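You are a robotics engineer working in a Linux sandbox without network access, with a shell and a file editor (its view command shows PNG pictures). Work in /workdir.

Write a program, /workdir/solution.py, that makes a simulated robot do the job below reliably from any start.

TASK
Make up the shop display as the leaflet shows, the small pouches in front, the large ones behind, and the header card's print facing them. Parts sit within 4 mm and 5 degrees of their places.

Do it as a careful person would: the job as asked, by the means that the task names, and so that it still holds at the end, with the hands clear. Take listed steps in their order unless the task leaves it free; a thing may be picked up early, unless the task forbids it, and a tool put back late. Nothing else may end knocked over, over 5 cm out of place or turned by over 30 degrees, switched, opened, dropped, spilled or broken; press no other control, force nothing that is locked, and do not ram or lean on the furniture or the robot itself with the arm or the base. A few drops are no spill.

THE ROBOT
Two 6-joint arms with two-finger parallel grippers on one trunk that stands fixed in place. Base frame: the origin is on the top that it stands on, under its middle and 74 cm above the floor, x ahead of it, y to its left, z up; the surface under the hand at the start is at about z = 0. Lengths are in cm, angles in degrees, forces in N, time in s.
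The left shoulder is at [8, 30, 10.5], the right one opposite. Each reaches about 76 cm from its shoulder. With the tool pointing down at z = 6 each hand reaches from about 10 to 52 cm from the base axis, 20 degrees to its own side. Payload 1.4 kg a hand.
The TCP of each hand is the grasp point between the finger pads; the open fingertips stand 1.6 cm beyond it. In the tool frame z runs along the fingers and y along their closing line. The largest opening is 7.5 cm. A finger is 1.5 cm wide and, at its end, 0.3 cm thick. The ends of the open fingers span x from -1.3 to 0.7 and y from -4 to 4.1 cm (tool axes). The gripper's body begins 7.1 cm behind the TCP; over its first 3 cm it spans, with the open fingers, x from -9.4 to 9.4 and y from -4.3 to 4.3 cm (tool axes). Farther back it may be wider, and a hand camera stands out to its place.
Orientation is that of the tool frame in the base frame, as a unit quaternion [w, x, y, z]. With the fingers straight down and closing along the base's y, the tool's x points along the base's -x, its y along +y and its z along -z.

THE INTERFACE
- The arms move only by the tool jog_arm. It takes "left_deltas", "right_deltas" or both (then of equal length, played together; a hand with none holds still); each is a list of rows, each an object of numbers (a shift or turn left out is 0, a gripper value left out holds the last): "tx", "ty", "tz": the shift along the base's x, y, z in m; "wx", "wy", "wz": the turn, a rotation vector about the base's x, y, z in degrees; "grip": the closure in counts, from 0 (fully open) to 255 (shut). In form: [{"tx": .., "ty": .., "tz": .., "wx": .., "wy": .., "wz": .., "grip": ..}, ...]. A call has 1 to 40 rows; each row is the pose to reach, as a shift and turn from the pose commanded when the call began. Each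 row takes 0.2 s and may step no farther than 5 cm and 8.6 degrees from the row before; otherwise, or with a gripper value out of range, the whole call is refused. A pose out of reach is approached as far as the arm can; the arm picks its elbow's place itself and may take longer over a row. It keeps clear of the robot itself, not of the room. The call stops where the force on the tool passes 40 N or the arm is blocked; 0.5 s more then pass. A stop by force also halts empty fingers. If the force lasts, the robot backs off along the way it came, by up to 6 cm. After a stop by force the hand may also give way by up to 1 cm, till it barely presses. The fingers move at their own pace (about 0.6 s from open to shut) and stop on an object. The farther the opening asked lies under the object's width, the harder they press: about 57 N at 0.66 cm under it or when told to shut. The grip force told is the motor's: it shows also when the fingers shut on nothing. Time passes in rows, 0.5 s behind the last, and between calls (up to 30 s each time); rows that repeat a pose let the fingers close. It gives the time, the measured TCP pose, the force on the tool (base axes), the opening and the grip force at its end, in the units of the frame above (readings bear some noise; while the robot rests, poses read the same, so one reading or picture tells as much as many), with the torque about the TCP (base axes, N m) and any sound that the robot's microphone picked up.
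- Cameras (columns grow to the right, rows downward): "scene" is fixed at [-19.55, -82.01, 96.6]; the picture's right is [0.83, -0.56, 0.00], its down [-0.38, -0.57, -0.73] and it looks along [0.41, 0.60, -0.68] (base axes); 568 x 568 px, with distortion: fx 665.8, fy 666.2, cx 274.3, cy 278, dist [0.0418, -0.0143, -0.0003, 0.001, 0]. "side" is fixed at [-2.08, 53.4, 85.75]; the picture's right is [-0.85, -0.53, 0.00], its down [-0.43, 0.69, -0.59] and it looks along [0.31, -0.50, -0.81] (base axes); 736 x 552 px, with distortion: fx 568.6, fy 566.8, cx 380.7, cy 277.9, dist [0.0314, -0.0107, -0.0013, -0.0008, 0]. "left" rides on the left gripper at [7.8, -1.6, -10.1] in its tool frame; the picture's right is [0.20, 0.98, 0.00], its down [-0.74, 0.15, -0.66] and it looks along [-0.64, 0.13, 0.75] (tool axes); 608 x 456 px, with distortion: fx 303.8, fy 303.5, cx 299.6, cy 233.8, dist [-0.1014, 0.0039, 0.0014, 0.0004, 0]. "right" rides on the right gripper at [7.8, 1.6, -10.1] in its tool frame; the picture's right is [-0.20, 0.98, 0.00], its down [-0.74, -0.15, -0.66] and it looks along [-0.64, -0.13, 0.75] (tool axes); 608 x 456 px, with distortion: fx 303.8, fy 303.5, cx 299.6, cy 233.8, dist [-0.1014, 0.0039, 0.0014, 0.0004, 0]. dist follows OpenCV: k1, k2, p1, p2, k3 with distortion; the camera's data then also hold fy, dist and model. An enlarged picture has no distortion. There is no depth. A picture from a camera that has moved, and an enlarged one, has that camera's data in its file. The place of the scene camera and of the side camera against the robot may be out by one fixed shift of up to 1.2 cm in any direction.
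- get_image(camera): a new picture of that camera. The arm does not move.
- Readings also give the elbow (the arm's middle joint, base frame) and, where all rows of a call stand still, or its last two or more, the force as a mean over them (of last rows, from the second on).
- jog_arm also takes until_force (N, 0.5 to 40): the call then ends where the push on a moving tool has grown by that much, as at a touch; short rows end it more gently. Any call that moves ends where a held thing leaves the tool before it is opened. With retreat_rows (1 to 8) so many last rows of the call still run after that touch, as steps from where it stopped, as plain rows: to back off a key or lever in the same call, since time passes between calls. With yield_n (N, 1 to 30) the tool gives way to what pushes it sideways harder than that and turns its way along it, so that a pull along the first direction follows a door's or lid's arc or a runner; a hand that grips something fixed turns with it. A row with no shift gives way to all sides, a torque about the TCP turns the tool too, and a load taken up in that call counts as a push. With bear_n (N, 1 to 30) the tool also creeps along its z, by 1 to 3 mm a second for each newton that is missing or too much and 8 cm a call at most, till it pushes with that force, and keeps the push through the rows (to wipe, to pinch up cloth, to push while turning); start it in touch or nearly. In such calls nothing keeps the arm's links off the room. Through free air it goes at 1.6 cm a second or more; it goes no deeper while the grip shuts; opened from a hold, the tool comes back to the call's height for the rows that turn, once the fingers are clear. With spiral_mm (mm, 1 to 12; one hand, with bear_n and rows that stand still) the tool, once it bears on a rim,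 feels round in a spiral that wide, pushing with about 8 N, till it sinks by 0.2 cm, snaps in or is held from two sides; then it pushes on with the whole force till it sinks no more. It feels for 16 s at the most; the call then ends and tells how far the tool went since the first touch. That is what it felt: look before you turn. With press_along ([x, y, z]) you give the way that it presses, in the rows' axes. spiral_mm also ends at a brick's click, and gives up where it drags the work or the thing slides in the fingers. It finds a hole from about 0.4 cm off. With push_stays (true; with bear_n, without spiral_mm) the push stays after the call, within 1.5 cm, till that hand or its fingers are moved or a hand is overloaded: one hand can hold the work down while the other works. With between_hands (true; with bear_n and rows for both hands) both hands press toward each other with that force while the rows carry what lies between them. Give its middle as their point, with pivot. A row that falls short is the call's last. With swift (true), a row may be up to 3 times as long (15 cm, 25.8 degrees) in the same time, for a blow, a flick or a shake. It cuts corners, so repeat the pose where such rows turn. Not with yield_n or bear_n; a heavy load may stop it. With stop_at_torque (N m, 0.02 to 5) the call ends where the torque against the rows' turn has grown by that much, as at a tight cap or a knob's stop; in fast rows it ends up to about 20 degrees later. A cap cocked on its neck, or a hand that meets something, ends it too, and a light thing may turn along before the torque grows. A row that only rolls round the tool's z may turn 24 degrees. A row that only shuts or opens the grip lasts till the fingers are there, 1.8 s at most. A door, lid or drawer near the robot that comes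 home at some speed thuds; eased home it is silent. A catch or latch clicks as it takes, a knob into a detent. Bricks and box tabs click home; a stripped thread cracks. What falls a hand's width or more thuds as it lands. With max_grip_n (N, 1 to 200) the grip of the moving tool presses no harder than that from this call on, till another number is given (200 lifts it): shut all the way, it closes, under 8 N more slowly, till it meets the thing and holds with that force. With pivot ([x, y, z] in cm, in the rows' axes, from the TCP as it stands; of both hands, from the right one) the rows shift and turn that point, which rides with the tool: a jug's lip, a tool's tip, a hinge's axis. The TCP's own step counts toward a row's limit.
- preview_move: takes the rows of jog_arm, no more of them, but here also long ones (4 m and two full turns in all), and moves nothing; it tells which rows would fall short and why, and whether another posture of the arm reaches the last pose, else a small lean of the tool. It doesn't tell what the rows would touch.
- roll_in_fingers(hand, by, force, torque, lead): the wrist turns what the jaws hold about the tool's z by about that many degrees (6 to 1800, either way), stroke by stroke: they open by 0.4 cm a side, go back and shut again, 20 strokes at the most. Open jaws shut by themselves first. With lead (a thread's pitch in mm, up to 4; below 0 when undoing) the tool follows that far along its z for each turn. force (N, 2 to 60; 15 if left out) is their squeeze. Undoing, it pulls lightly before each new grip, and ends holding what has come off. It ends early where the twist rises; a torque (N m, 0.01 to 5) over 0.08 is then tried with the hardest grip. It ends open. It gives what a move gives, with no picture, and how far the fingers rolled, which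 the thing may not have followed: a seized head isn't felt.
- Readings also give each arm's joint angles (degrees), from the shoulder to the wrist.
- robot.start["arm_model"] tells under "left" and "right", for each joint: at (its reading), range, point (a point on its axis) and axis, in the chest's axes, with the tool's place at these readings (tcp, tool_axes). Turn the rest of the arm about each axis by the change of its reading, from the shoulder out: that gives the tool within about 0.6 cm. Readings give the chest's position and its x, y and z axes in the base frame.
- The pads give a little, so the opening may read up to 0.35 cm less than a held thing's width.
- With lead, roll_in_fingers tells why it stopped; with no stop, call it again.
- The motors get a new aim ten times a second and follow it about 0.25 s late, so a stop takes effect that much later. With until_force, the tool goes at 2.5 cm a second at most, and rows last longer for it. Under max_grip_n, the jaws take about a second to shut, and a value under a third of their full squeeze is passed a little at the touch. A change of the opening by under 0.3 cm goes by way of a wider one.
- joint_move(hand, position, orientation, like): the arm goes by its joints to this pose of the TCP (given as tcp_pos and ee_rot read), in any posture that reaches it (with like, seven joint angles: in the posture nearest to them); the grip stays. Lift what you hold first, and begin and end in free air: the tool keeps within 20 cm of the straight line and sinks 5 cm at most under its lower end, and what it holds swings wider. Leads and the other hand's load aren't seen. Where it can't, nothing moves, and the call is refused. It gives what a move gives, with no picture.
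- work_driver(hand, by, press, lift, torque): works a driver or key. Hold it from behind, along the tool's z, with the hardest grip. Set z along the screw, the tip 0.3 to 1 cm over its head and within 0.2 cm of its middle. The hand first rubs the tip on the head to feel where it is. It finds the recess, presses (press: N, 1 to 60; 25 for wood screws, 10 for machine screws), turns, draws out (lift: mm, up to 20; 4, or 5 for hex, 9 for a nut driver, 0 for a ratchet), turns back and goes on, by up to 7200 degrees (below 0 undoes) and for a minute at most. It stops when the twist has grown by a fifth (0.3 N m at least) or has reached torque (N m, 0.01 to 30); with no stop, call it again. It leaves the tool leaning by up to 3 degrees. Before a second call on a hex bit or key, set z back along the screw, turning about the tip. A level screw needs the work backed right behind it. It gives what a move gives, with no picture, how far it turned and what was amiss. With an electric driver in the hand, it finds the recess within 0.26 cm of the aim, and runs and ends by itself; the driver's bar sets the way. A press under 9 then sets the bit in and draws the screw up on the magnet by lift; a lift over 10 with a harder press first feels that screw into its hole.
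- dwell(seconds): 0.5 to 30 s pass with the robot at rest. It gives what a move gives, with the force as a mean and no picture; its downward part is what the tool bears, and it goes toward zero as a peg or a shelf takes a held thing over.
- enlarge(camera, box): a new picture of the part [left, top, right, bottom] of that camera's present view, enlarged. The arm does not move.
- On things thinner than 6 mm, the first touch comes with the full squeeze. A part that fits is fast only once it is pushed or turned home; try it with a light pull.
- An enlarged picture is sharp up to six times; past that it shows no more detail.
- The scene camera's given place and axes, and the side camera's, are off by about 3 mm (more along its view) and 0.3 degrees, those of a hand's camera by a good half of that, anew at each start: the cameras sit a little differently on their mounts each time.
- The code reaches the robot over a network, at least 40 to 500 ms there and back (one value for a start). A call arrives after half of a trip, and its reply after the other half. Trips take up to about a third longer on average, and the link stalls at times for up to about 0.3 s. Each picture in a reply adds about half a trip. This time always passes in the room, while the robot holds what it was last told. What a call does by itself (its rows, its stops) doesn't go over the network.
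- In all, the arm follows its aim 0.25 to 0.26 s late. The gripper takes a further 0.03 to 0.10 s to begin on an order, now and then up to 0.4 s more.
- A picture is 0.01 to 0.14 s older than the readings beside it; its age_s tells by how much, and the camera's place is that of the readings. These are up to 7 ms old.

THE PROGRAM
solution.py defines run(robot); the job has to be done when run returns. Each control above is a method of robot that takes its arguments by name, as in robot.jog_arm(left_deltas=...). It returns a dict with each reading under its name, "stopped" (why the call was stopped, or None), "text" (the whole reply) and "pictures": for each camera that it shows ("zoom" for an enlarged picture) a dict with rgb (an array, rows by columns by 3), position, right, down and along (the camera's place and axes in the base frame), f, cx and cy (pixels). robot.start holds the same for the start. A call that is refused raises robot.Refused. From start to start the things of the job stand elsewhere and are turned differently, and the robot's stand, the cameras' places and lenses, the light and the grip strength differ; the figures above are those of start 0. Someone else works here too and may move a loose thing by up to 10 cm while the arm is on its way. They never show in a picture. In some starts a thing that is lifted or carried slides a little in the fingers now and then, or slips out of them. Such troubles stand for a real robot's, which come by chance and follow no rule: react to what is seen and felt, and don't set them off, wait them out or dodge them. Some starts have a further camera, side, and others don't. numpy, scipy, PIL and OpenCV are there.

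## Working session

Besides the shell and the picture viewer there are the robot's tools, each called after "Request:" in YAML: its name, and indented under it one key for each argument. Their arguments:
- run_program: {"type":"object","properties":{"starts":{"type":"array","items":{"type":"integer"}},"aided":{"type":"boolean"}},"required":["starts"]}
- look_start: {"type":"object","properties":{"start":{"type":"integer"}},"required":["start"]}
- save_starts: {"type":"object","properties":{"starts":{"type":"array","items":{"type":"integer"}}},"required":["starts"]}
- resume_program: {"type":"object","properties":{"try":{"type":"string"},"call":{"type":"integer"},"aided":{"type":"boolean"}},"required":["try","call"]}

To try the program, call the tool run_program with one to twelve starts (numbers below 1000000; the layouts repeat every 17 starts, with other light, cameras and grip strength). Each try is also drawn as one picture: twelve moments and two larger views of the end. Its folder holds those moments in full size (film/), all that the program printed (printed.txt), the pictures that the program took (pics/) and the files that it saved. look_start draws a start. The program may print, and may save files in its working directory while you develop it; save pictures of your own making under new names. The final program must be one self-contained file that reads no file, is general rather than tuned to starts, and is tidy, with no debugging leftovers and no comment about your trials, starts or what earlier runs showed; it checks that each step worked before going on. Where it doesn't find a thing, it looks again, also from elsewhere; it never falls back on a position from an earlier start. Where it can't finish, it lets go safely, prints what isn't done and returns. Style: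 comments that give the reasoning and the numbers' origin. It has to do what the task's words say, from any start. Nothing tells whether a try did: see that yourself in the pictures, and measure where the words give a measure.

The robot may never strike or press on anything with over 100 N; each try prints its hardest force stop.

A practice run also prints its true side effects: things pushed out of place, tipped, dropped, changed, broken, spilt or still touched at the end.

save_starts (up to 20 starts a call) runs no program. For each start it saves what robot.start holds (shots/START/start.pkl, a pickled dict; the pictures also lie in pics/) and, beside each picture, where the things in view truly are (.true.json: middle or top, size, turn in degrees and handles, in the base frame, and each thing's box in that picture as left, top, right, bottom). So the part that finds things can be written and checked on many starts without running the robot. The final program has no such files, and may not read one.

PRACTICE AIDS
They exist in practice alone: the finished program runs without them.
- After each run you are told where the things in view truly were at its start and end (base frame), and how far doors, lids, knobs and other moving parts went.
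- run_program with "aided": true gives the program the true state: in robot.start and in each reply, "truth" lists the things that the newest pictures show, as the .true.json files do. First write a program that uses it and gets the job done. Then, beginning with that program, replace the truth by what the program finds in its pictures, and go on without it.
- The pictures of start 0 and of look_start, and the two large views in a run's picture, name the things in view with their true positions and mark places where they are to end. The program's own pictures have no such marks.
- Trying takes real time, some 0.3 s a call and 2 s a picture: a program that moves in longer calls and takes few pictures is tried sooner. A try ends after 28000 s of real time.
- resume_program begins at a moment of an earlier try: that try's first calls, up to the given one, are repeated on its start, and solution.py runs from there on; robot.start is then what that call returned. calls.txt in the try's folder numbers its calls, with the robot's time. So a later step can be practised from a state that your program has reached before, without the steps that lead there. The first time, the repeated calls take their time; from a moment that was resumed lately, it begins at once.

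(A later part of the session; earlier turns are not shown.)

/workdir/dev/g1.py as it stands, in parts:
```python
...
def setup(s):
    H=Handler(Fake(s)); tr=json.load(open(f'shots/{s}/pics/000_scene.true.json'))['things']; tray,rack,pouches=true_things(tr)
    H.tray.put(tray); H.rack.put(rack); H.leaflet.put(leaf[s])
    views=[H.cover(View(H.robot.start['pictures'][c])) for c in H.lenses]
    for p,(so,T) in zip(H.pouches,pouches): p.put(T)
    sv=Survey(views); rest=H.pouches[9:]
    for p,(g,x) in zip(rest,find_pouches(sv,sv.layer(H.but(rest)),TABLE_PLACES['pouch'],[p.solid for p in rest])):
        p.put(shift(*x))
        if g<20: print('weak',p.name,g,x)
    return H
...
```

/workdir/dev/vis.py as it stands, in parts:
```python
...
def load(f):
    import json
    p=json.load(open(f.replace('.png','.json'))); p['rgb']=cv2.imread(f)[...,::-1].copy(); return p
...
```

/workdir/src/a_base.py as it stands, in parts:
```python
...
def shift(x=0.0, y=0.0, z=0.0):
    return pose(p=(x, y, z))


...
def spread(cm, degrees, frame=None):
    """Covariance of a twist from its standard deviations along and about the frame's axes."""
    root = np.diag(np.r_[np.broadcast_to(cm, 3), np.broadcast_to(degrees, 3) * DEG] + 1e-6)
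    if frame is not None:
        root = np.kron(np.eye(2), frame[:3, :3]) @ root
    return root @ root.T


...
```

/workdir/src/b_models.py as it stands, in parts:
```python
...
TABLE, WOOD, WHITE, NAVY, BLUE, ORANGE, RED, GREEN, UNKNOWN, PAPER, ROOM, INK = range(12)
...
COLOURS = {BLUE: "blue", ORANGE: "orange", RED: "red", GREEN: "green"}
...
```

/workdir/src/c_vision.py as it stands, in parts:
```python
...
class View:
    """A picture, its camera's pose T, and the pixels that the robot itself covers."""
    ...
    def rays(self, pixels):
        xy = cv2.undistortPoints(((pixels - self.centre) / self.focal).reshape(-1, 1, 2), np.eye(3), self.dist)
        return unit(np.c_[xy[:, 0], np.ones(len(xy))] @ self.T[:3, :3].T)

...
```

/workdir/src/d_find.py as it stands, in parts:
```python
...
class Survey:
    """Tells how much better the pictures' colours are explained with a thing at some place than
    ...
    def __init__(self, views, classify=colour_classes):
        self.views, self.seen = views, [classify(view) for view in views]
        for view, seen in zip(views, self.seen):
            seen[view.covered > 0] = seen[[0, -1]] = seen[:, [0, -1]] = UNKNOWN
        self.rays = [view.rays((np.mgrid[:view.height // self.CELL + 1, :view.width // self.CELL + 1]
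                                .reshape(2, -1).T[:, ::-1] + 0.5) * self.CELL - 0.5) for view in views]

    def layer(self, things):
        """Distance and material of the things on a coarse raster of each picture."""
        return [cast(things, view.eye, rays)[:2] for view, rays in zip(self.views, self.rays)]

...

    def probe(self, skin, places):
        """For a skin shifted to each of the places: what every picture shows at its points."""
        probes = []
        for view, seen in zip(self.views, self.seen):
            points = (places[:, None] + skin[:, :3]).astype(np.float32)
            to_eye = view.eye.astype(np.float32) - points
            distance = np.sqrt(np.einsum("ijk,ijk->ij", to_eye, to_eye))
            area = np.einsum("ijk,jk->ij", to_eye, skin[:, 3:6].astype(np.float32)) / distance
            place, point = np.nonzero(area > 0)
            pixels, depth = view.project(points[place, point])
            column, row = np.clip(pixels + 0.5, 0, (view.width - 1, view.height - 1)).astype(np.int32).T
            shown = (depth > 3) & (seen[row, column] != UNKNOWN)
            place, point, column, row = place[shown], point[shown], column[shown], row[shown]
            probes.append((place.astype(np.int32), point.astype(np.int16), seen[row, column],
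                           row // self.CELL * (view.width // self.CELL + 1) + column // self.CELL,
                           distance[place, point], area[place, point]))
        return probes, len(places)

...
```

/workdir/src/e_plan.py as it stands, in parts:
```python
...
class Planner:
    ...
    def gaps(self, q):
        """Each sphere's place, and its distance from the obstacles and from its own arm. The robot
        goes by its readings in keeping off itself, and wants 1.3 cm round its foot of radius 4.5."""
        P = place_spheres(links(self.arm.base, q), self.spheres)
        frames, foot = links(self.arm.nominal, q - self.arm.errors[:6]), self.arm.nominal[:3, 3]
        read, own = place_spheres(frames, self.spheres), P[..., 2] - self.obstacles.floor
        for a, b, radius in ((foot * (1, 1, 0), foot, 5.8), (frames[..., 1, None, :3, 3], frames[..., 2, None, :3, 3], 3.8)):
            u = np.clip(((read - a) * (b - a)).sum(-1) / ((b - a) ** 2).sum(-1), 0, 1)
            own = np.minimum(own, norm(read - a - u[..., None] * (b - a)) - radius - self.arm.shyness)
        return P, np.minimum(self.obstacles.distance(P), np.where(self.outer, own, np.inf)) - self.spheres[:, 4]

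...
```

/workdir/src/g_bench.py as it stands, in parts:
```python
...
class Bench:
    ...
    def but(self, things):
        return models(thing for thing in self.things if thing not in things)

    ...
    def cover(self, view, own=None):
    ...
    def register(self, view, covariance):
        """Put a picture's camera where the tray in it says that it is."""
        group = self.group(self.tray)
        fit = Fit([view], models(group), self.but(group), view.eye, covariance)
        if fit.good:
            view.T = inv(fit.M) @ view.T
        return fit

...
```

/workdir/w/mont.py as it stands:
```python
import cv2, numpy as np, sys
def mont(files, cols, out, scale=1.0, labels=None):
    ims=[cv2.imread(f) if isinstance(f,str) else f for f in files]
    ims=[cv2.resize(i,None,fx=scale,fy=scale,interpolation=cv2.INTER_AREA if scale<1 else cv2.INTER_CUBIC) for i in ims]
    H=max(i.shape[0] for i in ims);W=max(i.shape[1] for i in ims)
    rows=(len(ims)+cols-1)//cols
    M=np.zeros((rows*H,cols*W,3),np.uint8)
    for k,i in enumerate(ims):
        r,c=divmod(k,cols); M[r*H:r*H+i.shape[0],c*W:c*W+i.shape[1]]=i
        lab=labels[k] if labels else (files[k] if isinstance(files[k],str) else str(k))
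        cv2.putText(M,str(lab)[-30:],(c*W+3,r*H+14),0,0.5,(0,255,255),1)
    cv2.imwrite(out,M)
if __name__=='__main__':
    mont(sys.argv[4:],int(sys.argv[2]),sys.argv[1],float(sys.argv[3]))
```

```bash
cd /workdir; python - <<'EOF'
def sub(f,a,b):
    s=open(f).read(); assert s.count(a)==1,(f,a,s.count(a)); open(f,'w').write(s.replace(a,b))
sub('src/e_plan.py','''wants 1.3 cm round its foot of radius 4.5."""''','''wants 1.3 cm more than it needs at the shoulder."""''')
sub('src/e_plan.py','''        for a, b, radius in ((foot * (1, 1, 0), foot, 5.8), (frames[..., 1, None, :3, 3], frames[..., 2, None, :3, 3], 3.8)):
''','''        shoulder, elbow = frames[..., 1, None, :3, 3], frames[..., 2, None, :3, 3]
        for a, b, radius in ((foot * (1, 1, 0), foot, 5.0), (shoulder, 0.75 * shoulder + 0.25 * elbow, 5.1), (shoulder, elbow, 3.8)):
''')
import json,numpy as np
for s in range(17):
    tr=json.load(open(f'shots/{s}/pics/000_scene.true.json'))['things']
    P=np.array([t['centre'][:2] for t in tr if 'pouch' in t['name']]); r=np.hypot(*(P-(6,-30)).T); l=np.hypot(*(P-(6,30)).T)
    print(s,np.round([r.min(),r.max(),np.minimum(r,l).max()],1),P.min(0),P.max(0),tr[0]['centre'][:2],tr[0]['yaw'])
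EOF
python w/mont.py w/o.png 2 1.2 shots/13/pics/000_scene.png shots/13/pics/000_side.png
```

```text
0 [15.9 38.4 38.4] [ 14.1 -36.8] [ 43.9 -15.2] [33.4, 1.2] -5.0
1 [17.1 41.8 41.8] [ 21.3 -27.1] [40.6 -6.6] [30.4, 11.6] 92.0
2 [13.3 41.1 41.1] [ 13.3 -28.7] [41.   0.8] [31.9, 12.6] -96.0
3 [16.6 41.9 41.9] [ 15.6 -28. ] [47.9 -6.3] [31.7, 10.0] -175.0
4 [18.  45.5 44.6] [ 14.3 -15.1] [48.   8.5] [28.6, 23.7] 179.0
5 [18.4 39.7 39.7] [ 11.1 -31.9] [43.6 -3. ] [33.9, 7.4] -87.0
6 [12.7 36.4 36.4] [ 14.1 -36.1] [ 41.2 -10.5] [30.3, 2.8] -94.0
7 [20.  45.8 38.2] [  3.9 -12.3] [30.2 13.2] [36.0, 20.6] -47.0
8 [11.9 36.  36. ] [ 16.1 -38.6] [ 41.5 -17. ] [32.5, 0.8] -91.0
9 [10.1 37.7 37.7] [ 14.6 -37.5] [ 43.5 -12.5] [30.8, 4.2] -7.0
10 [13.9 33.4 33.4] [  8.8 -32.5] [35.4 -5.9] [29.5, 5.8] -163.0
11 [11.6 36.6 36.6] [ 15.6 -38.5] [ 40.3 -17.3] [30.9, 1.3] -86.0
12 [10.3 40.8 40.8] [ 15.5 -38.2] [ 46.7 -18.3] [31.0, 1.7] 154.0
13 [17.2 43.4 41.2] [ 14.2 -15.8] [40.4  9.4] [38.2, 20.7] -89.0
14 [19.5 46.7 42.8] [ 14.8 -16.5] [40.5  3. ] [27.7, 20.8] 9.0
15 [17.9 46.  42.3] [ 13.5 -18. ] [39.1  3.9] [33.2, 22.5] -85.0
16 [13.3 43.4 43.4] [ 12.4 -26.7] [48.9 -6.6] [31.8, 12.4] -166.0
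```

View /workdir/w/o.png

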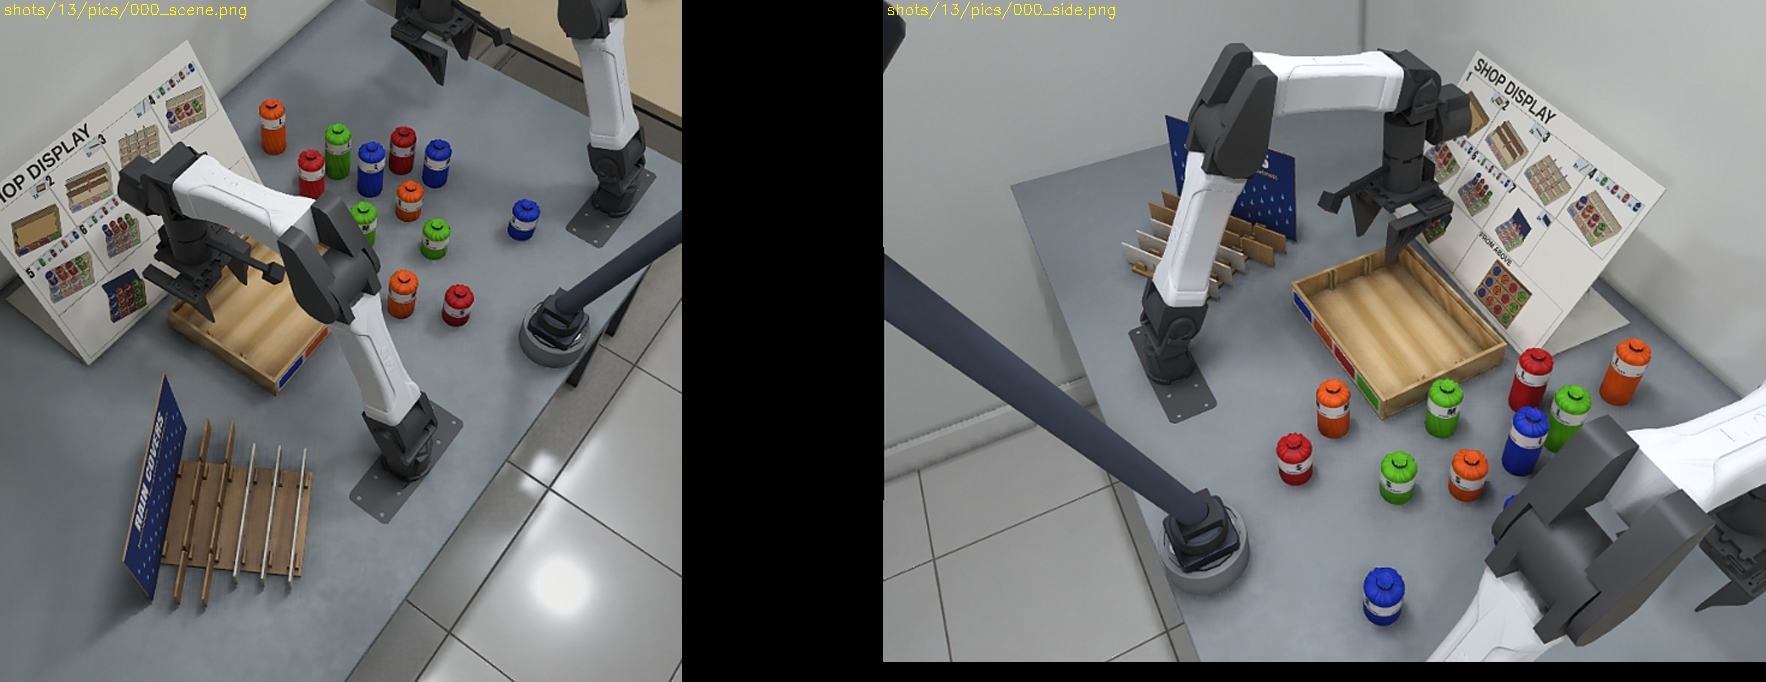

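```bash
cd /workdir; cat > w/ed.py <<'EOF'
def sub(f,a,b):
    f='/workdir/src/'+f; s=open(f).read(); assert s.count(a)==1,(f,a,s.count(a)); open(f,'w').write(s.replace(a,b))
def cut(f,a,b,new):
    f='/workdir/src/'+f; s=open(f).read(); assert s.count(a)==1,(f,a,s.count(a)); i=s.index(a); j=len(s) if b is None else s.index(b,i); open(f,'w').write(s[:i]+new+s[j:])
EOF
python - <<'EOF'
exec(open('/workdir/w/ed.py').read())
sub('d_find.py','''    def probe(self, skin, places):''','''    def contradictions(self, things):
        """Raster cells of each picture with a colour missing or a pouch's colour in excess; two
        cells, about a centimetre, are allowed for."""
        def near(image, *materials):
            return cv2.dilate(np.isin(image, materials).astype(np.uint8), np.ones((5, 5))) > 0

        for seen, (_, material) in zip(self.seen, self.layer(things)):
            seen = np.pad(seen, (0, self.CELL), "edge")[::self.CELL, ::self.CELL]
            seen = np.where(seen == NAVY, BLUE, seen)[:material.size // seen.shape[1]]
            material = np.where(material == NAVY, BLUE, material).reshape(seen.shape)
            odd = (material == WOOD) & ~near(seen, WOOD, ORANGE, UNKNOWN)
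            for colour in COLOURS:
                odd |= (material == colour) & ~near(seen, colour, UNKNOWN)
                odd |= (seen == colour) & ~near(material, colour, PAPER, WOOD if colour == ORANGE else colour)
            yield cv2.morphologyEx(odd.astype(np.uint8), cv2.MORPH_OPEN, np.ones((2, 2))) > 0

    def probe(self, skin, places):''')
sub('d_find.py','''        self.rays = [view.rays((np.mgrid[:view.height // self.CELL + 1, :view.width // self.CELL + 1]
                                .reshape(2, -1).T[:, ::-1] + 0.5) * self.CELL - 0.5) for view in views]
''','''        self.rays = [view.rays(np.mgrid[:view.height:self.CELL, :view.width:self.CELL].reshape(2, -1).T[:, ::-1]
                               + (self.CELL - 1) / 2) for view in views]
''')
sub('d_find.py','''row // self.CELL * (view.width // self.CELL + 1) + column // self.CELL''','''row // self.CELL * -(-view.width // self.CELL) + column // self.CELL''')
sub('d_find.py','''            seen = np.pad(seen, (0, self.CELL), "edge")[::self.CELL, ::self.CELL]
            seen = np.where(seen == NAVY, BLUE, seen)[:material.size // seen.shape[1]]
''','''            seen = np.where(seen == NAVY, BLUE, seen)[::self.CELL, ::self.CELL]
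''')
EOF
cat > dev/q3.py <<'EOF'
exec(open('/workdir/dev/g1.py').read().split("if __name__")[0])
ims=[]; rng=np.random.default_rng(0)
for s in map(int,sys.argv[1:]):
    H=setup(s); views=[H.cover(View(H.robot.start['pictures'][c])) for c in H.lenses]
    for v in views: H.register(v,spread(1.0,0.3))
    t=time.time(); sv=Survey(views); odd=list(sv.contradictions(H.but(()))); t=time.time()-t
    out=[]
    for th in [H.tray,H.rack]+H.pouches[::3]:
        keep=th.local; a=rng.uniform(0,7); th.local=shift(4*np.cos(a),4*np.sin(a))@keep
        out.append([int((o&~b).sum()) for o,b in zip(sv.contradictions(H.but(())),odd)]); th.local=keep
    print(s,[int(o.sum()) for o in odd],out,f'{t:.1f}')
    for v,o in zip(views,odd):
        im=v.rgb[...,::-1].copy(); im[cv2.resize(o.astype(np.uint8),None,fx=3,fy=3,interpolation=0)[:v.height,:v.width]>0]=(255,0,255); ims.append(cv2.resize(im,(400,340)))
mont(ims,6,f'w/o{sys.argv[1]}.png',.8)
EOF
(python dev/q3.py 0 1 2 3 4 5 6 7 8 > w/g1a.txt & python dev/q3.py 9 10 11 12 13 14 15 16 > w/g1b.txt; wait); cat w/g1a.txt w/g1b.txt
```

```text
0 [0, 0] [[8, 117], [38, 339], [68, 72], [0, 73], [101, 0], [32, 97]] 0.6
1 [4, 0] [[59, 14], [242, 0], [53, 411], [74, 265], [40, 399], [96, 289]] 0.6
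weak large green pouch 1.3178051710128784 [ 50.4 -10.9   0. ]
2 [0, 0] [[223, 0], [141, 136], [63, 10], [53, 12], [87, 54], [4, 58]] 0.6
3 [0, 15] [[13, 202], [95, 212], [62, 0], [49, 83], [6, 0], [23, 77]] 0.6
4 [0, 0] [[138, 150], [8, 331], [0, 68], [122, 60], [35, 65], [112, 59]] 0.5
5 [0, 4] [[15, 158], [545, 218], [50, 80], [33, 50], [33, 6], [10, 55]] 0.5
6 [0, 0] [[137, 43], [148, 78], [34, 32], [21, 37], [19, 0], [6, 11]] 0.5
7 [18, 15] [[42, 22], [137, 76], [179, 72], [36, 6], [215, 89], [144, 22]] 0.5
8 [0, 0] [[26, 18], [14, 396], [0, 46], [20, 12], [6, 20], [0, 81]] 0.5
9 [0, 0] [[112, 140], [356, 194], [87, 33], [69, 54], [0, 32], [138, 164]] 0.5
10 [0, 0] [[132, 0], [156, 28], [90, 0], [63, 0], [154, 95], [11, 52]] 0.6
11 [10, 0] [[65, 25], [490, 138], [35, 10], [49, 47], [35, 144], [34, 16]] 0.6
12 [0, 0] [[44, 115], [383, 264], [28, 98], [68, 10], [0, 29], [6, 16]] 0.6
13 [12, 0] [[16, 128], [248, 212], [68, 115], [69, 59], [40, 0], [86, 50]] 0.5
14 [0, 10] [[0, 182], [131, 277], [8, 66], [41, 38], [27, 52], [0, 27]] 0.5
15 [26, 16] [[247, 4], [78, 10], [129, 28], [204, 63], [43, 0], [173, 69]] 0.5
16 [0, 0] [[158, 40], [111, 70], [118, 29], [97, 41], [49, 10], [40, 12]] 0.6
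```

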